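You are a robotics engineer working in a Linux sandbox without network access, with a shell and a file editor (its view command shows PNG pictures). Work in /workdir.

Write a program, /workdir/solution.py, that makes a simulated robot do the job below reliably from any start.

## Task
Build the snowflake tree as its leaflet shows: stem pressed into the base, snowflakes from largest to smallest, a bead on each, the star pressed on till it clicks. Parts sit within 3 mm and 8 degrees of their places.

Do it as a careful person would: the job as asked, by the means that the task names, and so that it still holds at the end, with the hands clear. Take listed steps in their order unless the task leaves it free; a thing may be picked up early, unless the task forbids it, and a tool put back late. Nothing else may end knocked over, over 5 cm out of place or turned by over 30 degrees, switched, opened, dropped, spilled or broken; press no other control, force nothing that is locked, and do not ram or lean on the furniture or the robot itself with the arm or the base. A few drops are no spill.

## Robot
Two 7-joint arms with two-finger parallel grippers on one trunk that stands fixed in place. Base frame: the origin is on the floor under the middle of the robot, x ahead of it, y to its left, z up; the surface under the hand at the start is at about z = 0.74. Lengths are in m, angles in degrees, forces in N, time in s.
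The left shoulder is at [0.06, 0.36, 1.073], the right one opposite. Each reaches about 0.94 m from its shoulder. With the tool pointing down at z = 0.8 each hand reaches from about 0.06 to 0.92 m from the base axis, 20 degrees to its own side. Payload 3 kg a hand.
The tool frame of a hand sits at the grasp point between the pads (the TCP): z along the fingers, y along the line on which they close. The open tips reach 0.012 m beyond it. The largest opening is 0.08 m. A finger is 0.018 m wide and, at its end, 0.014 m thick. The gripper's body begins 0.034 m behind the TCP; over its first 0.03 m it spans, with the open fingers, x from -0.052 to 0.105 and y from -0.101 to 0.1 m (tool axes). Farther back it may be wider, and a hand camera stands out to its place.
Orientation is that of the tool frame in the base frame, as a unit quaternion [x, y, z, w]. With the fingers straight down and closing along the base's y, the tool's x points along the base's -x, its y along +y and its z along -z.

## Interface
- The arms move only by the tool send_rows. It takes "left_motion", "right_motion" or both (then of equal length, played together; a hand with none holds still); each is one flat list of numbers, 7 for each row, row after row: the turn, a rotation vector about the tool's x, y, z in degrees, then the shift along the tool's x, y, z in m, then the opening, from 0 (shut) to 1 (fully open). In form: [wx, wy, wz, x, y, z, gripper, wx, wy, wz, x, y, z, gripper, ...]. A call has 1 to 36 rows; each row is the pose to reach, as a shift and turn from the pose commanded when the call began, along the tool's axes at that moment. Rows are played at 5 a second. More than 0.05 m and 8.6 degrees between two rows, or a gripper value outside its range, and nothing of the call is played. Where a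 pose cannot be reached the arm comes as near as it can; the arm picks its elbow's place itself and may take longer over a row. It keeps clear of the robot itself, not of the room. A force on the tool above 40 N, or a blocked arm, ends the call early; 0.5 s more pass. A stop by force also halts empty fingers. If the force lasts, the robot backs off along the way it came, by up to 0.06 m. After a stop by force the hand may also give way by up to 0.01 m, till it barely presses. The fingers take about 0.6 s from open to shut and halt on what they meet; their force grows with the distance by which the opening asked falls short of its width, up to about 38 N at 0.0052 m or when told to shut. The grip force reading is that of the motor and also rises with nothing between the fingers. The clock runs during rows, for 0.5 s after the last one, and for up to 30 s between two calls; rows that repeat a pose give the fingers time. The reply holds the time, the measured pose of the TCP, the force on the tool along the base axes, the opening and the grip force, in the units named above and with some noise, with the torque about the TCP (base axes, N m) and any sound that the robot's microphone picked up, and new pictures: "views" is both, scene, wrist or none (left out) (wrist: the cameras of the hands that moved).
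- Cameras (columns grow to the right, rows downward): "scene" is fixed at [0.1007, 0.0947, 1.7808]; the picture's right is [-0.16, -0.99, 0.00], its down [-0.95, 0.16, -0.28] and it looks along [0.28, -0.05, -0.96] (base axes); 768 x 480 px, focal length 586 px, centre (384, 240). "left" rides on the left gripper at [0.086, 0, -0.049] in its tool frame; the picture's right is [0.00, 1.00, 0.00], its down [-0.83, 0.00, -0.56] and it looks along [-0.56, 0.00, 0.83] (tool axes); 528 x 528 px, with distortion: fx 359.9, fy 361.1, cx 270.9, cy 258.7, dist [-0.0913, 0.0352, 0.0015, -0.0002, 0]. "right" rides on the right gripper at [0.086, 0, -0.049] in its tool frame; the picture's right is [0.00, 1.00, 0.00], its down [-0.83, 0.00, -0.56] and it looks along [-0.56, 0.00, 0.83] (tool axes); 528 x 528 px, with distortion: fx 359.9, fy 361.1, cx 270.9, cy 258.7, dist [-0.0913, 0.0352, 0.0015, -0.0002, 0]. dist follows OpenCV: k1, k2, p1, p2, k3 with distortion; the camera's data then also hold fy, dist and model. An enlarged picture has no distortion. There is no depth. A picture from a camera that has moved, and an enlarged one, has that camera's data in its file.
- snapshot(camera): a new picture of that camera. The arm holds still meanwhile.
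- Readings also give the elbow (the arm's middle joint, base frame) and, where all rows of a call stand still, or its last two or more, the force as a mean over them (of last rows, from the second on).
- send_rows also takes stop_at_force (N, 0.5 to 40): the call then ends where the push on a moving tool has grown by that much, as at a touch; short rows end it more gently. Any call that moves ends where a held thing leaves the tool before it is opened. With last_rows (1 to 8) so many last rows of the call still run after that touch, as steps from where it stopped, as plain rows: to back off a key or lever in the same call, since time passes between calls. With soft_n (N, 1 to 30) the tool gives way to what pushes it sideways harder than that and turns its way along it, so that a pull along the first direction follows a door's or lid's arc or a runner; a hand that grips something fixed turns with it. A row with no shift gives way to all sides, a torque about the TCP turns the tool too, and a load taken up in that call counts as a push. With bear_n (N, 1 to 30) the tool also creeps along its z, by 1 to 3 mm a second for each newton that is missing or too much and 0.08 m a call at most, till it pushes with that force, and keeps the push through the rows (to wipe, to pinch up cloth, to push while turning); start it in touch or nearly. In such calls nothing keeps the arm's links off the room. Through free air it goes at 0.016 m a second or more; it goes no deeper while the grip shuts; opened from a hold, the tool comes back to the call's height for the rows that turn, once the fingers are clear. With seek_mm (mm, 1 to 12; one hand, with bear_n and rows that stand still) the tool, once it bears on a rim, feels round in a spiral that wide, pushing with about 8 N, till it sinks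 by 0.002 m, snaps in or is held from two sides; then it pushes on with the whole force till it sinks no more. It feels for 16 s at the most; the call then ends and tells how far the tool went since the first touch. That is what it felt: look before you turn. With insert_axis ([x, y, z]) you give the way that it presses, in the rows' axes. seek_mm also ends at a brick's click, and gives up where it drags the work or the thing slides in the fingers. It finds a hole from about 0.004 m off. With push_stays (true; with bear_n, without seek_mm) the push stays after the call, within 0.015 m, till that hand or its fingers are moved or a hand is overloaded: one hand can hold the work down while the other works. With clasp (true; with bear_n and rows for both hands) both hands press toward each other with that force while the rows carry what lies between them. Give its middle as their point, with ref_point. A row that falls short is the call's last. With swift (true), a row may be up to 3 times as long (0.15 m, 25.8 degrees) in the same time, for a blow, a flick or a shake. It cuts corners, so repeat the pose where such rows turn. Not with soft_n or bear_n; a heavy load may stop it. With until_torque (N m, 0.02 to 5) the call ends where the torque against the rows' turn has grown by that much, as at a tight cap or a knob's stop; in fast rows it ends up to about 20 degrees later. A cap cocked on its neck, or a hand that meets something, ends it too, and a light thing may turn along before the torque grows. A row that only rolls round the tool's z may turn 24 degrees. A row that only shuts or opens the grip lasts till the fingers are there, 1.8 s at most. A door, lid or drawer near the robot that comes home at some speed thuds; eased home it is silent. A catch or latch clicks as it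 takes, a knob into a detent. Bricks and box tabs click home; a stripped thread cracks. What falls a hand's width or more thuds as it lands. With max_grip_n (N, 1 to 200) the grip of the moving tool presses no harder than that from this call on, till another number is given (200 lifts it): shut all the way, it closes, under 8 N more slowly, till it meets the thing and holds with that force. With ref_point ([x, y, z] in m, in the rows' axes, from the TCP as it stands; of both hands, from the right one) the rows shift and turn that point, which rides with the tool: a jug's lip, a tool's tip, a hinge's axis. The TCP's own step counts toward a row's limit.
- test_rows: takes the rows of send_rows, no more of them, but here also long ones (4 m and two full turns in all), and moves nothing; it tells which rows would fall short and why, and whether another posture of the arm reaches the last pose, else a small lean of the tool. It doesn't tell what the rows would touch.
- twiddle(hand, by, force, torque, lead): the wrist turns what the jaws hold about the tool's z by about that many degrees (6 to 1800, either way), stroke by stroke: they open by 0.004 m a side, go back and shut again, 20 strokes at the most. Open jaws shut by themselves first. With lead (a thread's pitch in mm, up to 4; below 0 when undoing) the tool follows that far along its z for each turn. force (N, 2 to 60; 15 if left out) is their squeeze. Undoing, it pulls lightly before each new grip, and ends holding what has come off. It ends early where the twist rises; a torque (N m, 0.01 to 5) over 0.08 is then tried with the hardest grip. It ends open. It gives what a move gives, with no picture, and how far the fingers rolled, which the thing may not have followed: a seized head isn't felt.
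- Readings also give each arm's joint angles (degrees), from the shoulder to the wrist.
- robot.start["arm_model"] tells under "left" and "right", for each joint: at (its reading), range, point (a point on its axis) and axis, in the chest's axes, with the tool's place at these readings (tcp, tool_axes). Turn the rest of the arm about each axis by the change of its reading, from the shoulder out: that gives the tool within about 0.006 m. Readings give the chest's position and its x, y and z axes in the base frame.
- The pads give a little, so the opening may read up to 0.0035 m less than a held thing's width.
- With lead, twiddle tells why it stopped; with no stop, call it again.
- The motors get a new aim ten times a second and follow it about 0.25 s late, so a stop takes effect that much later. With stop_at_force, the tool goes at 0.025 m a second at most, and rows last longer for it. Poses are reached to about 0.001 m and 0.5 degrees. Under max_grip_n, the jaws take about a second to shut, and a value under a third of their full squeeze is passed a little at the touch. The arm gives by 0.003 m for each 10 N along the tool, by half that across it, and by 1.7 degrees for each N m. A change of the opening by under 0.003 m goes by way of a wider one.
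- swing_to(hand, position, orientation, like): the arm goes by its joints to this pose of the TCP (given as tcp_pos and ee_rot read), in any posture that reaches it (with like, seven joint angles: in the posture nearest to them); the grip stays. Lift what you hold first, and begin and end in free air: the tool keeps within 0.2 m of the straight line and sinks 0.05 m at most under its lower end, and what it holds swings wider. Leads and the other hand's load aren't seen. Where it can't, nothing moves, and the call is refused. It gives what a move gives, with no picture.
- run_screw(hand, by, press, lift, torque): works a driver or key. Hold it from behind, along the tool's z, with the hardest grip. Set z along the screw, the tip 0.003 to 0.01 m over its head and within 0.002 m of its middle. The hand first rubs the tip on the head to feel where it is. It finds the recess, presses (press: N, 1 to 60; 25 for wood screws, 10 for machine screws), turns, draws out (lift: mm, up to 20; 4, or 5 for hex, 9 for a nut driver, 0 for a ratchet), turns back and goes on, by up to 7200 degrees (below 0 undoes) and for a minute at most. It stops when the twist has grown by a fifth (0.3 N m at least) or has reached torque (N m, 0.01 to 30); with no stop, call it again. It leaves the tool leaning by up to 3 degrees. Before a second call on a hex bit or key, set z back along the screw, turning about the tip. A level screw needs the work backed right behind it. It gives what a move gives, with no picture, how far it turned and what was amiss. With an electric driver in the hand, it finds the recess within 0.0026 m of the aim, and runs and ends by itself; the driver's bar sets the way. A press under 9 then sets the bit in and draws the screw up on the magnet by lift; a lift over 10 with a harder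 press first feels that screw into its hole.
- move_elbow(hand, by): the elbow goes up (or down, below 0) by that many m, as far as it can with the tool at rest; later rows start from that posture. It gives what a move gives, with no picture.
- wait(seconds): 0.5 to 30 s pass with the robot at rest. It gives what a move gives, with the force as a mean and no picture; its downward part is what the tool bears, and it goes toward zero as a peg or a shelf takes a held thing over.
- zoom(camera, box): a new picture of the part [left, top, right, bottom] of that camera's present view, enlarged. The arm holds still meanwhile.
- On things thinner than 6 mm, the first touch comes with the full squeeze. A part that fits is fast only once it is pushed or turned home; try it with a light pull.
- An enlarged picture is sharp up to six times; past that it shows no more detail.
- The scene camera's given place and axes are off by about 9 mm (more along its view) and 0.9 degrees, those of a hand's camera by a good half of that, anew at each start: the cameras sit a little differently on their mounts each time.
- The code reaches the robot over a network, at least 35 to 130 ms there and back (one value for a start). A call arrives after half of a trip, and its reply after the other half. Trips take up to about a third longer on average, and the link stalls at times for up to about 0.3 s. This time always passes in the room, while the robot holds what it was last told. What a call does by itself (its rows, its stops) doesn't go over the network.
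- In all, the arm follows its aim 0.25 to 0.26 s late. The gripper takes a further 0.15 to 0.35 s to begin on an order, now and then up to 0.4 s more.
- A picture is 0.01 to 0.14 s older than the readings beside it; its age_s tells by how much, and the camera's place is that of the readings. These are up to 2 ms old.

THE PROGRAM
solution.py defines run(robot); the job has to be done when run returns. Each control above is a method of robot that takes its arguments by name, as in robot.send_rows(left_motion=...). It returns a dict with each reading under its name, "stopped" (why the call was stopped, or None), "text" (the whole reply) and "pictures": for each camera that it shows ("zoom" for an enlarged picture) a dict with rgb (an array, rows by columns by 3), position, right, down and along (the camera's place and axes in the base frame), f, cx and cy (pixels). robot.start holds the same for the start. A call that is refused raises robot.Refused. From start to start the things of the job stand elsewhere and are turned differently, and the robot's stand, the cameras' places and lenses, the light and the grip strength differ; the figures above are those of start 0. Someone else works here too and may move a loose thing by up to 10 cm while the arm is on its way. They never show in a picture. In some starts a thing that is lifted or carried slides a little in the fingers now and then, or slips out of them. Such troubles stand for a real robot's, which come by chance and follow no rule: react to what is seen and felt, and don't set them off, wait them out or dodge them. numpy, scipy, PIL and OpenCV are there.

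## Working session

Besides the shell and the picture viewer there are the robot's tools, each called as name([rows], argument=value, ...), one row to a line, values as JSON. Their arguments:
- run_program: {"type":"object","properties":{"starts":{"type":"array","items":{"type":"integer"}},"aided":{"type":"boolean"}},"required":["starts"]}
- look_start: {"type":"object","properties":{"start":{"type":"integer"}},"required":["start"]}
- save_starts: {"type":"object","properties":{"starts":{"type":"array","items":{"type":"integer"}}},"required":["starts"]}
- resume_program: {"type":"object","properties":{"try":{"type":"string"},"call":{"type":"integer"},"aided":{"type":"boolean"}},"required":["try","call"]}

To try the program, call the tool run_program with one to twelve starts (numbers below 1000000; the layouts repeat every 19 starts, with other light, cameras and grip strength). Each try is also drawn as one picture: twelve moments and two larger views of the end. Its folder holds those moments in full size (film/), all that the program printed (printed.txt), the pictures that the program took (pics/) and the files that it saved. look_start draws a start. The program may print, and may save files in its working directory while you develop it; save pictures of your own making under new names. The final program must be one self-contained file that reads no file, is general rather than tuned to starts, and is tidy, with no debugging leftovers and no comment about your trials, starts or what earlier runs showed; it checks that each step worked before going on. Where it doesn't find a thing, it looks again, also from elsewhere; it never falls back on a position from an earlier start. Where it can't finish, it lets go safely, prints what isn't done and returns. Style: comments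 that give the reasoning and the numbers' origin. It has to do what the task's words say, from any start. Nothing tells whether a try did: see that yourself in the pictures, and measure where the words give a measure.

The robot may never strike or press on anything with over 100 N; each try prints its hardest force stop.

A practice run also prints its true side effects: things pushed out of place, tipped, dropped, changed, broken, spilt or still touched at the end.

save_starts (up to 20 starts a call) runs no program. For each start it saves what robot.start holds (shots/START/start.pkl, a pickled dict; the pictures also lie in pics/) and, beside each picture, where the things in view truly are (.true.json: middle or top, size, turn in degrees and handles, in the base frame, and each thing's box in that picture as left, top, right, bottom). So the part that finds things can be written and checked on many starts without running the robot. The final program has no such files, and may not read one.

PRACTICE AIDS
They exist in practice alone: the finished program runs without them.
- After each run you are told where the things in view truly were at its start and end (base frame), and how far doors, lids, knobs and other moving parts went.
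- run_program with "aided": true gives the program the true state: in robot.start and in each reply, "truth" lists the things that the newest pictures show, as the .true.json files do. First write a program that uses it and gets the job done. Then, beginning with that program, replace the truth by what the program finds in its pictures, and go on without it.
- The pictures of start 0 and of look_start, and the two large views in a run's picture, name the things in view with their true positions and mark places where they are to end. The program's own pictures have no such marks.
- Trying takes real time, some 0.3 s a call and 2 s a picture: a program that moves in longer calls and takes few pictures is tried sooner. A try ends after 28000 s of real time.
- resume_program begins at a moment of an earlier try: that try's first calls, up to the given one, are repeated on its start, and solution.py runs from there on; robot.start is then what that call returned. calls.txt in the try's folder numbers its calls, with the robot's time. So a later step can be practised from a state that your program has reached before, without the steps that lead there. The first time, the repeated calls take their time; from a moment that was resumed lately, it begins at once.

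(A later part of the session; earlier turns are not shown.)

run_program(starts=[1,2,3,5,6,7,9,12,13,15,16,18], aided=true)

```text
start 1: the program did not end by itself; ended at 89 s after 54 calls; force stops 0; side effects: none; picture: runs/017_start1/film.png
truly, at the start (base frame, m): huge green snowflake middle [0.735, 0.15, 0.766], turned -90.0 degrees; red wooden bead middle [0.608, -0.054, 0.759], turned 2.0 degrees; large white snowflake middle [0.74, -0.405, 0.766], turned -67.0 degrees; red wooden bead middle [0.851, -0.133, 0.747], turned 5.0 degrees; large green snowflake middle [0.59, 0.14, 0.766], turned -44.0 degrees; red wooden bead middle [0.461, -0.153, 0.747], turned 46.0 degrees; medium white snowflake middle [0.6, -0.4, 0.766], turned -21.0 degrees; red wooden bead middle [0.581, -0.204, 0.759], turned -37.0 degrees; medium green snowflake middle [0.75, 0.015, 0.766], turned 2.0 degrees; red wooden bead middle [0.521, 0.048, 0.759], turned -21.0 degrees; small white snowflake middle [0.755, -0.275, 0.766], turned 25.0 degrees; red wooden bead middle [0.639, -0.529, 0.747], turned 108.0 degrees; small green snowflake middle [0.64, 0.02, 0.766], turned 48.0 degrees; red wooden bead middle [0.502, -0.25, 0.759], turned -80.0 degrees; tree stem middle [0.65, -0.28, 0.845], turned -90.0 degrees; gold star topper middle [0.535, -0.325, 0.783], turned -90.0 degrees
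truly, at the end (base frame, m): huge green snowflake middle [0.735, 0.15, 0.766], turned -90.0 degrees; red wooden bead middle [0.608, -0.054, 0.759], turned 2.0 degrees; large white snowflake middle [0.74, -0.405, 0.766], turned -67.0 degrees; red wooden bead middle [0.851, -0.133, 0.747], turned 5.0 degrees; large green snowflake middle [0.59, 0.14, 0.766], turned -44.0 degrees; red wooden bead middle [0.461, -0.153, 0.747], turned 46.0 degrees; medium white snowflake middle [0.6, -0.4, 0.766], turned -21.0 degrees; red wooden bead middle [0.581, -0.204, 0.759], turned -37.0 degrees; medium green snowflake middle [0.75, 0.015, 0.766], turned 2.0 degrees; red wooden bead middle [0.521, 0.048, 0.759], turned -21.0 degrees; small white snowflake middle [0.755, -0.275, 0.766], turned 25.0 degrees; red wooden bead middle [0.639, -0.529, 0.747], turned 108.0 degrees; small green snowflake middle [0.64, 0.02, 0.766], turned 48.0 degrees; red wooden bead middle [0.502, -0.25, 0.759], turned -80.0 degrees; tree stem middle [0.65, -0.28, 0.845], turned -90.0 degrees; gold star topper middle [0.535, -0.325, 0.783], turned -90.0 degrees
truly, parts that move: red mailer right front ear turns from 90 (shut) to 0 (open) degrees: -0 at the start, -0 to -0 on the way, -0 at the end

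start 2: the program ran to its end; ended at 1040 s after 595 calls; force stops 0; side effects: none; picture: runs/017_start2/film.png
truly, at the start (base frame, m): huge green snowflake middle [0.685, 0.25, 0.766], turned -90.0 degrees; red wooden bead middle [0.778, 0.244, 0.747], turned 43.0 degrees; large white snowflake middle [0.69, -0.305, 0.766], turned -67.0 degrees; red wooden bead middle [0.45, 0.013, 0.759], turned 151.0 degrees; large green snowflake middle [0.54, 0.24, 0.766], turned -44.0 degrees; red wooden bead middle [0.442, -0.204, 0.759], turned 137.0 degrees; medium white snowflake middle [0.55, -0.3, 0.766], turned -21.0 degrees; red wooden bead middle [0.531, 0.008, 0.759], turned -172.0 degrees; medium green snowflake middle [0.7, 0.115, 0.766], turned 2.0 degrees; red wooden bead middle [0.53, 0.075, 0.759], turned -81.0 degrees; small white snowflake middle [0.705, -0.175, 0.766], turned 25.0 degrees; red wooden bead middle [0.412, 0.165, 0.747], turned -88.0 degrees; small green snowflake middle [0.59, 0.12, 0.766], turned 48.0 degrees; red wooden bead middle [0.734, -0.021, 0.759], turned -86.0 degrees; tree stem middle [0.6, -0.18, 0.845], turned -90.0 degrees; gold star topper middle [0.485, -0.225, 0.783], turned -90.0 degrees
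truly, at the end (base frame, m): huge green snowflake middle [0.64, -0.029, 0.8], turned -85.0 degrees; red wooden bead middle [0.778, 0.244, 0.747], turned 43.0 degrees; large white snowflake middle [0.64, -0.029, 0.819], turned -59.0 degrees; red wooden bead middle [0.639, -0.03, 0.866], turned 137.0 degrees; large green snowflake middle [0.64, -0.029, 0.838], turned -31.0 degrees; red wooden bead middle [0.64, -0.029, 0.885], turned 150.0 degrees; medium white snowflake middle [0.64, -0.03, 0.857], turned 0.0 degrees; medium green snowflake middle [0.64, -0.03, 0.875], turned 30.0 degrees; red wooden bead middle [0.639, -0.029, 0.828], turned -85.0 degrees; small white snowflake middle [0.64, -0.03, 0.894], turned 0.0 degrees; red wooden bead middle [0.639, -0.029, 0.904], turned -82.0 degrees; small green snowflake middle [0.64, -0.03, 0.913], turned 30.0 degrees; tree stem middle [0.64, -0.029, 0.852], turned -72.0 degrees; gold star topper middle [0.485, -0.225, 0.783], turned -90.0 degrees; red mailer right front ear middle [0.475, 0.545, 0.741], turned to -0.0 degrees (shut 90.0, open 0.0); red mailer right inner wall middle [0.56, 0.472, 0.741], turned to 0.0 degrees (shut 90.0, open 0.0)
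truly, parts that move: red mailer right front ear turns from 90 (shut) to 0 (open) degrees: -0 at the start, -0 to -0 on the way, -0 at the end; red mailer right inner wall turns from 90 (shut) to 0 (open) degrees: 0 at the start, 0 to 0 on the way, 0 at the end
flake 3: it slipped out of the fingers
flake 3: it slipped out of the fingers
bead: it is not where it was seen
bead: it is not where it was seen
bead: it is not where it was seen
Stopped, because no hand can bring bead to the tree. Not done: bead 7, star.

start 3: the program ran to its end; ended at 799 s after 438 calls; force stops 0; side effects: none; picture: runs/017_start3/film.png
truly, at the start (base frame, m): huge green snowflake middle [0.785, 0.3, 0.766], turned -90.0 degrees; red wooden bead middle [0.576, 0.139, 0.759], turned 175.0 degrees; large white snowflake middle [0.79, -0.255, 0.766], turned -67.0 degrees; red wooden bead middle [0.582, -0.066, 0.759], turned 32.0 degrees; large green snowflake middle [0.64, 0.29, 0.766], turned -44.0 degrees; red wooden bead middle [0.611, 0.033, 0.759], turned 34.0 degrees; medium white snowflake middle [0.65, -0.25, 0.766], turned -21.0 degrees; red wooden bead middle [0.633, -0.116, 0.759], turned 102.0 degrees; medium green snowflake middle [0.8, 0.165, 0.766], turned 2.0 degrees; red wooden bead middle [0.515, -0.024, 0.747], turned 33.0 degrees; small white snowflake middle [0.805, -0.125, 0.766], turned 25.0 degrees; red wooden bead middle [0.524, 0.139, 0.747], turned -105.0 degrees; small green snowflake middle [0.69, 0.17, 0.766], turned 48.0 degrees; red wooden bead middle [0.543, -0.105, 0.759], turned -107.0 degrees; tree stem middle [0.7, -0.13, 0.845], turned -90.0 degrees; gold star topper middle [0.585, -0.175, 0.783], turned -90.0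 degrees
truly, at the end (base frame, m): huge green snowflake middle [0.74, 0.021, 0.8], turned -150.0 degrees; red wooden bead middle [0.74, 0.021, 0.866], turned 171.0 degrees; large white snowflake middle [0.74, 0.021, 0.819], turned -59.0 degrees; red wooden bead middle [0.74, 0.021, 0.847], turned 27.0 degrees; large green snowflake middle [0.741, 0.021, 0.837], turned -89.0 degrees; medium white snowflake middle [0.74, 0.022, 0.856], turned 0.0 degrees; red wooden bead middle [0.74, 0.021, 0.828], turned 12.0 degrees; medium green snowflake middle [0.741, 0.021, 0.875], turned -30.0 degrees; red wooden bead middle [0.74, 0.021, 0.884], turned 26.0 degrees; small white snowflake middle [0.74, 0.021, 0.894], turned 58.0 degrees; red wooden bead middle [0.74, 0.021, 0.922], turned -110.0 degrees; small green snowflake middle [0.741, 0.021, 0.913], turned -90.0 degrees; red wooden bead middle [0.74, 0.021, 0.903], turned -104.0 degrees; tree stem middle [0.74, 0.021, 0.851], turned -78.0 degrees; gold star topper middle [0.74, 0.021, 0.963], turned -92.0 degrees; red mailer right front ear middle [0.575, 0.595, 0.741], turned to -0.0 degrees (shut 90.0, open 0.0)
truly, parts that move: red mailer right front ear turns from 90 (shut) to 0 (open) degrees: -0 at the start, -0 to -0 on the way, -0 at the end
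The tree is built.

start 5: the program ran to its end; ended at 833 s after 483 calls; force stops 0; side effects: none; picture: runs/017_start5/film.png
truly, at the start (base frame, m): huge green snowflake middle [0.585, 0.3, 0.766], turned -90.0 degrees; red wooden bead middle [0.319, -0.021, 0.747], turned -150.0 degrees; large white snowflake middle [0.59, -0.255, 0.766], turned -67.0 degrees; red wooden bead middle [0.442, 0.077, 0.759], turned 174.0 degrees; large green snowflake middle [0.44, 0.29, 0.766], turned -44.0 degrees; red wooden bead middle [0.659, 0.033, 0.759], turned -97.0 degrees; medium white snowflake middle [0.45, -0.25, 0.766], turned -21.0 degrees; red wooden bead middle [0.62, -0.024, 0.759], turned -103.0 degrees; medium green snowflake middle [0.6, 0.165, 0.766], turned 2.0 degrees; red wooden bead middle [0.371, 0.163, 0.759], turned 77.0 degrees; small white snowflake middle [0.605, -0.125, 0.766], turned 25.0 degrees; red wooden bead middle [0.464, -0.07, 0.759], turned -68.0 degrees; small green snowflake middle [0.49, 0.17, 0.766], turned 48.0 degrees; red wooden bead middle [0.558, 0.102, 0.759], turned -177.0 degrees; tree stem middle [0.5, -0.13, 0.845], turned -90.0 degrees; gold star topper middle [0.385, -0.175, 0.783], turned -90.0 degrees
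truly, at the end (base frame, m): huge green snowflake middle [0.54, 0.021, 0.8], turned -90.0 degrees; red wooden bead middle [0.54, 0.021, 0.922], turned -152.0 degrees; large white snowflake middle [0.54, 0.021, 0.819], turned -60.0 degrees; large green snowflake middle [0.54, 0.021, 0.838], turned -30.0 degrees; red wooden bead middle [0.54, 0.021, 0.885], turned -98.0 degrees; medium white snowflake middle [0.54, 0.021, 0.856], turned 0.0 degrees; red wooden bead middle [0.54, 0.021, 0.847], turned -106.0 degrees; medium green snowflake middle [0.541, 0.021, 0.875], turned 30.0 degrees; red wooden bead middle [0.54, 0.021, 0.903], turned 73.0 degrees; small white snowflake middle [0.54, 0.021, 0.894], turned 0.0 degrees; red wooden bead middle [0.54, 0.021, 0.866], turned -69.0 degrees; small green snowflake middle [0.541, 0.021, 0.913], turned 30.0 degrees; red wooden bead middle [0.54, 0.021, 0.828], turned -179.0 degrees; tree stem middle [0.54, 0.021, 0.852], turned -84.0 degrees; gold star topper middle [0.54, 0.021, 0.963], turned -90.0 degrees; address label middle [0.625, 0.46, 0.815], turned -90.0 degrees
The tree is built.

start 6: the program ran to its end; ended at 1498 s after 677 calls; force stops 0; side effects: none; picture: runs/017_start6/film.png
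truly, at the start (base frame, m): huge green snowflake middle [0.735, 0.25, 0.766], turned -90.0 degrees; red wooden bead middle [0.839, 0.156, 0.75], turned -13.0 degrees; large white snowflake middle [0.74, -0.305, 0.766], turned -67.0 degrees; red wooden bead middle [0.499, 0.019, 0.759], turned -7.0 degrees; large green snowflake middle [0.59, 0.24, 0.766], turned -44.0 degrees; red wooden bead middle [0.829, 0.222, 0.747], turned 164.0 degrees; medium white snowflake middle [0.6, -0.3, 0.766], turned -21.0 degrees; red wooden bead middle [0.465, -0.135, 0.747], turned 69.0 degrees; medium green snowflake middle [0.75, 0.115, 0.766], turned 2.0 degrees; red wooden bead middle [0.648, -0.144, 0.759], turned 93.0 degrees; small white snowflake middle [0.755, -0.175, 0.766], turned 25.0 degrees; red wooden bead middle [0.611, 0.054, 0.759], turned 7.0 degrees; small green snowflake middle [0.64, 0.12, 0.766], turned 48.0 degrees; red wooden bead middle [0.679, 0.056, 0.759], turned 167.0 degrees; tree stem middle [0.65, -0.18, 0.845], turned -90.0 degrees; gold star topper middle [0.535, -0.225, 0.783], turned -90.0 degrees
truly, at the end (base frame, m): huge green snowflake middle [0.69, -0.029, 0.8], turned -86.0 degrees; red wooden bead middle [0.839, 0.156, 0.75], turned -13.0 degrees; large white snowflake middle [0.69, -0.03, 0.819], turned -59.0 degrees; red wooden bead middle [0.69, -0.03, 0.866], turned -5.0 degrees; large green snowflake middle [0.69, -0.03, 0.838], turned -30.0 degrees; red wooden bead middle [0.829, 0.222, 0.747], turned 164.0 degrees; medium white snowflake middle [0.69, -0.029, 0.857], turned 0.0 degrees; red wooden bead middle [0.69, -0.03, 0.885], turned 70.0 degrees; medium green snowflake middle [0.69, -0.029, 0.875], turned -30.0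 degrees; small white snowflake middle [0.69, -0.03, 0.894], turned -1.0 degrees; small green snowflake middle [0.64, 0.12, 0.766], turned 48.0 degrees; red wooden bead middle [0.69, -0.029, 0.828], turned 165.0 degrees; tree stem middle [0.69, -0.03, 0.852], turned -71.0 degrees; gold star topper middle [0.535, -0.225, 0.783], turned -90.0 degrees; red mailer right front ear middle [0.525, 0.545, 0.741], turned to -0.0 degrees (shut 90.0, open 0.0); red mailer right inner wall middle [0.61, 0.472, 0.741], turned to 0.0 degrees (shut 90.0, open 0.0)
truly, parts that move: red mailer right outer wall turns from 90 (shut) to 0 (open) degrees: -0 at the start, -0 to -0 on the way, -0 at the end; red mailer right inner wall turns from 90 (shut) to 0 (open) degrees: 0 at the start, 0 to 0 on the way, 0 at the end; red mailer right front ear turns from 90 (shut) to 0 (open) degrees: -0 at the start, -0 to -0 on the way, -0 at the end
bead: it is not where it was seen
bead: it is not where it was seen
bead: it is not where it was seen
bead: it is not where it was seen
bead: it is not where it was seen
bead: it is not where it was seen
bead: it is not where it was seen
bead: it is not where it was seen
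bead: it is not where it was seen
Stopped, because bead 6 would not go on. Not done: bead 6, flake 7, bead 7, star.

start 7: the program ran to its end; ended at 816 s after 455 calls; force stops 0; side effects: none; picture: runs/017_start7/film.png
truly, at the start (base frame, m): huge green snowflake middle [0.735, 0.25, 0.766], turned -90.0 degrees; red wooden bead middle [0.507, -0.017, 0.759], turned 75.0 degrees; large white snowflake middle [0.74, -0.305, 0.766], turned -67.0 degrees; red wooden bead middle [0.609, 0.058, 0.759], turned 158.0 degrees; large green snowflake middle [0.59, 0.24, 0.766], turned -44.0 degrees; red wooden bead middle [0.473, -0.216, 0.75], turned -155.0 degrees; medium white snowflake middle [0.6, -0.3, 0.766], turned -21.0 degrees; red wooden bead middle [0.853, 0.143, 0.747], turned -43.0 degrees; medium green snowflake middle [0.75, 0.115, 0.766], turned 2.0 degrees; red wooden bead middle [0.458, -0.275, 0.747], turned -103.0 degrees; small white snowflake middle [0.755, -0.175, 0.766], turned 25.0 degrees; red wooden bead middle [0.563, -0.048, 0.759], turned -107.0 degrees; small green snowflake middle [0.64, 0.12, 0.766], turned 48.0 degrees; red wooden bead middle [0.63, -0.425, 0.747], turned 79.0 degrees; tree stem middle [0.65, -0.18, 0.845], turned -90.0 degrees; gold star topper middle [0.535, -0.225, 0.783], turned -90.0 degrees
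truly, at the end (base frame, m): huge green snowflake middle [0.691, -0.03, 0.8], turned -90.0 degrees; red wooden bead middle [0.69, -0.03, 0.847], turned 75.0 degrees; large white snowflake middle [0.691, -0.03, 0.819], turned -59.0 degrees; large green snowflake middle [0.691, -0.03, 0.838], turned -30.0 degrees; red wooden bead middle [0.473, -0.216, 0.75], turned -155.0 degrees; medium white snowflake middle [0.691, -0.03, 0.856], turned 0.0 degrees; red wooden bead middle [0.691, -0.029, 0.866], turned -40.0 degrees; medium green snowflake middle [0.69, -0.03, 0.875], turned -30.0 degrees; red wooden bead middle [0.69, -0.03, 0.885], turned -100.0 degrees; small white snowflake middle [0.691, -0.03, 0.894], turned 0.0 degrees; red wooden bead middle [0.69, -0.03, 0.828], turned -106.0 degrees; small green snowflake middle [0.691, -0.03, 0.913], turned 30.0 degrees; red wooden bead middle [0.691, -0.03, 0.904], turned 75.0 degrees; tree stem middle [0.691, -0.03, 0.852], turned -75.0 degrees; gold star topper middle [0.535, -0.225, 0.783], turned -90.0 degrees; red mailer right front ear middle [0.525, 0.545, 0.741], turned to -0.0 degrees (shut 90.0, open 0.0)
truly, parts that move: red mailer right front ear turns from 90 (shut) to 0 (open) degrees: -0 at the start, -0 to -0 on the way, -0 at the end
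flake 3: the tree is not found again
Stopped, because no hand can bring bead to the tree. Not done: bead 7, star.

start 9: the program ran to its end; ended at 769 s after 445 calls; force stops 0; side effects: none; picture: runs/017_start9/film.png
truly, at the start (base frame, m): huge green snowflake middle [0.735, 0.2, 0.766], turned -90.0 degrees; red wooden bead middle [0.81, -0.001, 0.759], turned -40.0 degrees; large white snowflake middle [0.74, -0.355, 0.766], turned -67.0 degrees; red wooden bead middle [0.826, -0.139, 0.751], turned 108.0 degrees; large green snowflake middle [0.59, 0.19, 0.766], turned -44.0 degrees; red wooden bead middle [0.627, -0.269, 0.759], turned -148.0 degrees; medium white snowflake middle [0.6, -0.35, 0.766], turned -21.0 degrees; red wooden bead middle [0.451, -0.305, 0.747], turned -120.0 degrees; medium green snowflake middle [0.75, 0.065, 0.766], turned 2.0 degrees; red wooden bead middle [0.468, -0.254, 0.747], turned 161.0 degrees; small white snowflake middle [0.755, -0.225, 0.766], turned 25.0 degrees; red wooden bead middle [0.588, -0.033, 0.759], turned 131.0 degrees; small green snowflake middle [0.64, 0.07, 0.766], turned 48.0 degrees; red wooden bead middle [0.762, -0.157, 0.759], turned 79.0 degrees; tree stem middle [0.65, -0.23, 0.845], turned -90.0 degrees; gold star topper middle [0.535, -0.275, 0.783], turned -90.0 degrees
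truly, at the end (base frame, m): huge green snowflake middle [0.69, -0.079, 0.8], turned -150.0 degrees; large white snowflake middle [0.69, -0.079, 0.819], turned -60.0 degrees; red wooden bead middle [0.826, -0.139, 0.75], turned 108.0 degrees; large green snowflake middle [0.69, -0.08, 0.838], turned -149.0 degrees; red wooden bead middle [0.69, -0.079, 0.866], turned -156.0 degrees; medium white snowflake middle [0.69, -0.08, 0.856], turned 0.0 degrees; red wooden bead middle [0.69, -0.08, 0.904], turned -116.0 degrees; medium green snowflake middle [0.69, -0.08, 0.875], turned -30.0 degrees; red wooden bead middle [0.69, -0.08, 0.885], turned 157.0 degrees; small white snowflake middle [0.69, -0.08, 0.894], turned 0.0 degrees; small green snowflake middle [0.69, -0.08, 0.913], turned -90.0 degrees; red wooden bead middle [0.69, -0.079, 0.828], turned 79.0 degrees; tree stem middle [0.69, -0.08, 0.852], turned -84.0 degrees; gold star topper middle [0.535, -0.275, 0.783], turned -90.0 degrees; red mailer right front ear middle [0.525, 0.495, 0.741], turned to -0.0 degrees (shut 90.0, open 0.0); red mailer right inner wall middle [0.61, 0.422, 0.741], turned to 0.0 degrees (shut 90.0, open 0.0)
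truly, parts that move: red mailer right inner wall turns from 90 (shut) to 0 (open) degrees: 0 at the start, 0 to 0 on the way, 0 at the end; red mailer right front ear turns from 90 (shut) to 0 (open) degrees: -0 at the start, -0 to -0 on the way, -0 at the end
bead: it is not where it was seen
Stopped, because no hand can bring bead to the tree. Not done: bead 7, star.

start 12: the program ran to its end; ended at 432 s after 147 calls; force stops 0; side effects: none; picture: runs/017_start12/film.png
truly, at the start (base frame, m): huge green snowflake middle [0.635, 0.35, 0.766], turned -90.0 degrees; red wooden bead middle [0.752, 0.347, 0.747], turned -31.0 degrees; large white snowflake middle [0.64, -0.205, 0.766], turned -67.0 degrees; red wooden bead middle [0.63, 0.449, 0.747], turned -157.0 degrees; large green snowflake middle [0.49, 0.34, 0.766], turned -44.0 degrees; red wooden bead middle [0.713, 0.185, 0.759], turned 8.0 degrees; medium white snowflake middle [0.5, -0.2, 0.766], turned -21.0 degrees; red wooden bead middle [0.497, -0.081, 0.759], turned -101.0 degrees; medium green snowflake middle [0.65, 0.215, 0.766], turned 2.0 degrees; red wooden bead middle [0.357, -0.051, 0.747], turned -157.0 degrees; small white snowflake middle [0.655, -0.075, 0.766], turned 25.0 degrees; red wooden bead middle [0.405, 0.197, 0.759], turned -135.0 degrees; small green snowflake middle [0.54, 0.22, 0.766], turned 48.0 degrees; red wooden bead middle [0.372, 0.139, 0.747], turned 6.0 degrees; tree stem middle [0.55, -0.08, 0.845], turned -90.0 degrees; gold star topper middle [0.435, -0.125, 0.783], turned -90.0 degrees
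truly, at the end (base frame, m): huge green snowflake middle [0.635, 0.35, 0.766], turned -90.0 degrees; red wooden bead middle [0.752, 0.347, 0.747], turned -31.0 degrees; large white snowflake middle [0.64, -0.205, 0.766], turned -67.0 degrees; red wooden bead middle [0.63, 0.449, 0.747], turned -157.0 degrees; large green snowflake middle [0.49, 0.34, 0.766], turned -44.0 degrees; red wooden bead middle [0.713, 0.185, 0.759], turned 8.0 degrees; medium white snowflake middle [0.5, -0.2, 0.766], turned -21.0 degrees; red wooden bead middle [0.497, -0.081, 0.759], turned -101.0 degrees; medium green snowflake middle [0.65, 0.215, 0.766], turned 2.0 degrees; red wooden bead middle [0.357, -0.051, 0.747], turned -157.0 degrees; small white snowflake middle [0.655, -0.075, 0.766], turned 25.0 degrees; red wooden bead middle [0.405, 0.197, 0.759], turned -135.0 degrees; small green snowflake middle [0.54, 0.22, 0.766], turned 48.0 degrees; red wooden bead middle [0.372, 0.139, 0.747], turned 6.0 degrees; tree stem middle [0.55, -0.08, 0.845], turned -90.0 degrees; gold star topper middle [0.435, -0.125, 0.783], turned -90.0 degrees
truly, parts that move: red mailer right inner wall turns from 90 (shut) to 0 (open) degrees: 0 at the start, 0 to 0 on the way, 0 at the end
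Stopped, because these were not found: flake 2. Not done: stem, flake 1, bead 1, flake 2, bead 2, flake 3, bead 3, flake 4, bead 4, flake 5, bead 5, flake 6, bead 6, flake 7, bead 7, star.

start 13: the program ran to its end; ended at 806 s after 477 calls; force stops 1, the hardest at 40 N; side effects: none; picture: runs/017_start13/film.png
truly, at the start (base frame, m): huge green snowflake middle [0.635, 0.15, 0.766], turned -90.0 degrees; red wooden bead middle [0.398, 0.066, 0.759], turned -34.0 degrees; large white snowflake middle [0.64, -0.405, 0.766], turned -67.0 degrees; red wooden bead middle [0.391, 0.138, 0.759], turned 109.0 degrees; large green snowflake middle [0.49, 0.14, 0.766], turned -44.0 degrees; red wooden bead middle [0.35, -0.174, 0.747], turned 119.0 degrees; medium white snowflake middle [0.5, -0.4, 0.766], turned -21.0 degrees; red wooden bead middle [0.631, -0.049, 0.759], turned -66.0 degrees; medium green snowflake middle [0.65, 0.015, 0.766], turned 2.0 degrees; red wooden bead middle [0.43, -0.256, 0.759], turned 75.0 degrees; small white snowflake middle [0.655, -0.275, 0.766], turned 25.0 degrees; red wooden bead middle [0.586, -0.224, 0.759], turned 25.0 degrees; small green snowflake middle [0.54, 0.02, 0.766], turned 48.0 degrees; red wooden bead middle [0.361, -0.093, 0.747], turned -34.0 degrees; tree stem middle [0.55, -0.28, 0.845], turned -90.0 degrees; gold star topper middle [0.435, -0.325, 0.783], turned -90.0 degrees
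truly, at the end (base frame, m): huge green snowflake middle [0.59, -0.127, 0.8], turned -91.0 degrees; red wooden bead middle [0.59, -0.129, 0.904], turned -36.0 degrees; large white snowflake middle [0.59, -0.128, 0.819], turned -60.0 degrees; red wooden bead middle [0.589, -0.129, 0.923], turned 108.0 degrees; large green snowflake middle [0.589, -0.128, 0.838], turned -30.0 degrees; red wooden bead middle [0.589, -0.128, 0.885], turned 117.0 degrees; medium white snowflake middle [0.59, -0.128, 0.856], turned 3.0 degrees; medium green snowflake middle [0.589, -0.128, 0.875], turned 30.0 degrees; red wooden bead middle [0.589, -0.128, 0.847], turned 90.0 degrees; small white snowflake middle [0.59, -0.129, 0.894], turned 2.0 degrees; red wooden bead middle [0.589, -0.128, 0.828], turned 88.0 degrees; small green snowflake middle [0.589, -0.129, 0.913], turned 30.0 degrees; red wooden bead middle [0.589, -0.129, 0.866], turned -31.0 degrees; tree stem middle [0.59, -0.128, 0.852], turned -87.0 degrees; gold star topper middle [0.589, -0.129, 0.963], turned -88.0 degrees; red mailer right front ear middle [0.425, 0.445, 0.741], turned to -0.0 degrees (shut 90.0, open 0.0)
truly, parts that move: red mailer right inner wall turns from 90 (shut) to 0 (open) degrees: 0 at the start, 0 to 0 on the way, 0 at the end; red mailer right wall top turns from 90 (shut) to 0 (open) degrees: 0 at the start, 0 to 0 on the way, 0 at the end; red mailer right front ear turns from 90 (shut) to 0 (open) degrees: -0 at the start, -0 to -0 on the way, -0 at the end
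The tree is built.

start 15: the program did not end by itself; ended at 88 s after 56 calls; force stops 0; side effects: none; picture: runs/017_start15/film.png
truly, at the start (base frame, m): huge green snowflake middle [0.535, 0.3, 0.766], turned -90.0 degrees; red wooden bead middle [0.267, 0.255, 0.747], turned 102.0 degrees; large white snowflake middle [0.54, -0.255, 0.766], turned -67.0 degrees; red wooden bead middle [0.448, 0.094, 0.759], turned -179.0 degrees; large green snowflake middle [0.39, 0.29, 0.766], turned -44.0 degrees; red wooden bead middle [0.394, 0.391, 0.747], turned 64.0 degrees; medium white snowflake middle [0.4, -0.25, 0.766], turned -21.0 degrees; red wooden bead middle [0.388, -0.065, 0.759], turned 166.0 degrees; medium green snowflake middle [0.55, 0.165, 0.766], turned 2.0 degrees; red wooden bead middle [0.304, -0.251, 0.759], turned -54.0 degrees; small white snowflake middle [0.555, -0.125, 0.766], turned 25.0 degrees; red wooden bead middle [0.577, 0.093, 0.759], turned 97.0 degrees; small green snowflake middle [0.44, 0.17, 0.766], turned 48.0 degrees; red wooden bead middle [0.304, -0.103, 0.759], turned -66.0 degrees; tree stem middle [0.45, -0.13, 0.845], turned -90.0 degrees; gold star topper middle [0.335, -0.175, 0.783], turned -90.0 degrees
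truly, at the end (base frame, m): huge green snowflake middle [0.535, 0.3, 0.766], turned -90.0 degrees; red wooden bead middle [0.267, 0.255, 0.747], turned 102.0 degrees; large white snowflake middle [0.54, -0.255, 0.766], turned -67.0 degrees; red wooden bead middle [0.448, 0.094, 0.759], turned -179.0 degrees; large green snowflake middle [0.39, 0.29, 0.766], turned -44.0 degrees; red wooden bead middle [0.394, 0.391, 0.747], turned 64.0 degrees; medium white snowflake middle [0.4, -0.25, 0.766], turned -21.0 degrees; red wooden bead middle [0.388, -0.065, 0.759], turned 166.0 degrees; medium green snowflake middle [0.55, 0.165, 0.766], turned 2.0 degrees; red wooden bead middle [0.304, -0.251, 0.759], turned -54.0 degrees; small white snowflake middle [0.555, -0.125, 0.766], turned 25.0 degrees; red wooden bead middle [0.577, 0.093, 0.759], turned 97.0 degrees; small green snowflake middle [0.44, 0.17, 0.766], turned 48.0 degrees; red wooden bead middle [0.304, -0.103, 0.759], turned -66.0 degrees; tree stem middle [0.45, -0.13, 0.845], turned -90.0 degrees; gold star topper middle [0.335, -0.175, 0.783], turned -90.0 degrees

start 16: the program ran to its end; ended at 891 s after 499 calls; force stops 0; side effects: none; picture: runs/017_start16/film.png
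truly, at the start (base frame, m): huge green snowflake middle [0.735, 0.2, 0.766], turned -90.0 degrees; red wooden bead middle [0.779, -0.055, 0.759], turned -172.0 degrees; large white snowflake middle [0.74, -0.355, 0.766], turned -67.0 degrees; red wooden bead middle [0.494, 0.063, 0.759], turned 12.0 degrees; large green snowflake middle [0.59, 0.19, 0.766], turned -44.0 degrees; red wooden bead middle [0.679, 0.296, 0.747], turned 110.0 degrees; medium white snowflake middle [0.6, -0.35, 0.766], turned -21.0 degrees; red wooden bead middle [0.558, 0.004, 0.759], turned 66.0 degrees; medium green snowflake middle [0.75, 0.065, 0.766], turned 2.0 degrees; red wooden bead middle [0.688, -0.205, 0.759], turned 111.0 degrees; small white snowflake middle [0.755, -0.225, 0.766], turned 25.0 degrees; red wooden bead middle [0.615, -0.041, 0.759], turned -84.0 degrees; small green snowflake middle [0.64, 0.07, 0.766], turned 48.0 degrees; red wooden bead middle [0.574, 0.06, 0.759], turned 52.0 degrees; tree stem middle [0.65, -0.23, 0.845], turned -90.0 degrees; gold star topper middle [0.535, -0.275, 0.783], turned -90.0 degrees
truly, at the end (base frame, m): huge green snowflake middle [0.691, -0.078, 0.8], turned -150.0 degrees; red wooden bead middle [0.69, -0.078, 0.828], turned -175.0 degrees; large white snowflake middle [0.69, -0.079, 0.819], turned -60.0 degrees; red wooden bead middle [0.691, -0.079, 0.904], turned 12.0 degrees; large green snowflake middle [0.691, -0.079, 0.838], turned -90.0 degrees; red wooden bead middle [0.691, -0.079, 0.923], turned 111.0 degrees; medium white snowflake middle [0.691, -0.079, 0.857], turned 0.0 degrees; red wooden bead middle [0.69, -0.078, 0.866], turned 63.0 degrees; medium green snowflake middle [0.691, -0.079, 0.875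], turned -30.0 degrees; red wooden bead middle [0.691, -0.079, 0.847], turned 114.0 degrees; small white snowflake middle [0.691, -0.079, 0.894], turned 0.0 degrees; small green snowflake middle [0.691, -0.079, 0.913], turned -90.0 degrees; red wooden bead middle [0.691, -0.079, 0.885], turned 47.0 degrees; tree stem middle [0.691, -0.079, 0.852], turned -87.0 degrees; gold star topper middle [0.691, -0.079, 0.963], turned -92.0 degrees; red mailer right front ear middle [0.525, 0.495, 0.741], turned to -0.0 degrees (shut 90.0, open 0.0)
truly, parts that move: red mailer right inner wall turns from 90 (shut) to 0 (open) degrees: 0 at the start, 0 to 0 on the way, 0 at the end; red mailer right front ear turns from 90 (shut) to 0 (open) degrees: -0 at the start, -0 to -0 on the way, -0 at the end
The tree is built.

start 18: the program ran to its end; ended at 804 s after 455 calls; force stops 0; side effects: none; picture: runs/017_start18/film.png
truly, at the start (base frame, m): huge green snowflake middle [0.535, 0.35, 0.766], turned -90.0 degrees; red wooden bead middle [0.427, 0.457, 0.747], turned 8.0 degrees; large white snowflake middle [0.54, -0.205, 0.766], turned -67.0 degrees; red wooden bead middle [0.264, 0.141, 0.747], turned 128.0 degrees; large green snowflake middle [0.39, 0.34, 0.766], turned -44.0 degrees; red wooden bead middle [0.302, 0.228, 0.759], turned -112.0 degrees; medium white snowflake middle [0.4, -0.2, 0.766], turned -21.0 degrees; red wooden bead middle [0.271, -0.005, 0.747], turned 58.0 degrees; medium green snowflake middle [0.55, 0.215, 0.766], turned 2.0 degrees; red wooden bead middle [0.395, -0.096, 0.759], turned -23.0 degrees; small white snowflake middle [0.555, -0.075, 0.766], turned 25.0 degrees; red wooden bead middle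 [0.273, 0.044, 0.747], turned 56.0 degrees; small green snowflake middle [0.44, 0.22, 0.766], turned 48.0 degrees; red wooden bead middle [0.394, 0.048, 0.759], turned -99.0 degrees; tree stem middle [0.45, -0.08, 0.845], turned -90.0 degrees; gold star topper middle [0.335, -0.125, 0.783], turned -90.0 degrees
truly, at the end (base frame, m): huge green snowflake middle [0.491, 0.07, 0.8], turned -90.0 degrees; red wooden bead middle [0.49, 0.07, 0.885], turned 15.0 degrees; large white snowflake middle [0.491, 0.069, 0.819], turned -60.0 degrees; red wooden bead middle [0.49, 0.07, 0.866], turned 128.0 degrees; large green snowflake middle [0.49, 0.07, 0.838], turned -30.0 degrees; red wooden bead middle [0.491, 0.07, 0.904], turned -114.0 degrees; medium white snowflake middle [0.491, 0.071, 0.856], turned 0.0 degrees; red wooden bead middle [0.49, 0.069, 0.847], turned 56.0 degrees; medium green snowflake middle [0.49, 0.07, 0.875], turned -24.0 degrees; small white snowflake middle [0.491, 0.07, 0.894], turned 0.0 degrees; red wooden bead middle [0.273, 0.044, 0.747], turned 56.0 degrees; small green snowflake middle [0.491, 0.07, 0.913], turned 30.0 degrees; tree stem middle [0.49, 0.07, 0.852], turned -87.0 degrees; gold star topper middle [0.335, -0.125, 0.783], turned -90.0 degrees; address label middle [0.575, 0.51, 0.815], turned -90.0 degrees; red mailer right inner wall middle [0.41, 0.572, 0.741], turned to 0.0 degrees (shut 90.0, open 0.0)
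truly, parts that move: red mailer right inner wall turns from 90 (shut) to 0 (open) degrees: 0 at the start, 0 to 0 on the way, 0 at the end
Stopped, because no hand can bring bead to the tree. Not done: bead 7, star.
```

```bash
cd /workdir; ls; ls dev; ls runs | tail -20; wc -l dev/*.py; free -m; nproc
```

```text
dev
dev_backup1
pics
runs
shots
solution.py
start0
build.sh
chroma.py
colors.py
debug.py
e1.py
e2.py
e3.py
e4.py
e5.py
e6.py
e7.py
e8.py
ed.py
head.py
lib0.py
lib1.py
mont.py
off.py
p1_pictures.py
p2_calib.py
p3_shapes.py
p4_world.py
p5_arm.py
p6_plan.py
p7_scout.py
p8_job.py
t1.py
t10.py
t11.py
t12.py
t13.py
t14.py
t15.py
t2.py
t3.py
t4.py
t5.py
t6.py
t7.py
t8.py
t9.py
015_start0
015_start1
015_start2
015_start3
016_start0
016_start1
016_start5
016_start8
017_start1
017_start12
017_start13
017_start15
017_start16
017_start18
017_start2
017_start3
017_start5
017_start6
017_start7
017_start9
     8 dev/chroma.py
    29 dev/colors.py
    96 dev/debug.py
     8 dev/e1.py
    23 dev/e2.py
    16 dev/e3.py
    17 dev/e4.py
    12 dev/e5.py
    41 dev/e6.py
    30 dev/e7.py
    26 dev/e8.py
     9 dev/ed.py
    30 dev/head.py
    41 dev/lib0.py
    60 dev/lib1.py
    14 dev/mont.py
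    41 dev/off.py
   186 dev/p1_pictures.py
    87 dev/p2_calib.py
   226 dev/p3_shapes.py
   214 dev/p4_world.py
   262 dev/p5_arm.py
   103 dev/p6_plan.py
   236 dev/p7_scout.py
   396 dev/p8_job.py
     9 dev/t1.py
    14 dev/t10.py
    26 dev/t11.py
     6 dev/t12.py
    18 dev/t13.py
    26 dev/t14.py
    14 dev/t15.py
    12 dev/t2.py
    13 dev/t3.py
    11 dev/t4.py
    22 dev/t5.py
    17 dev/t6.py
    18 dev/t7.py
    12 dev/t8.py
    15 dev/t9.py
  2444 total
               total        used        free      shared  buff/cache   available
Mem:            3987         343        3287          13         584        3643
Swap:              0           0           0
2
```

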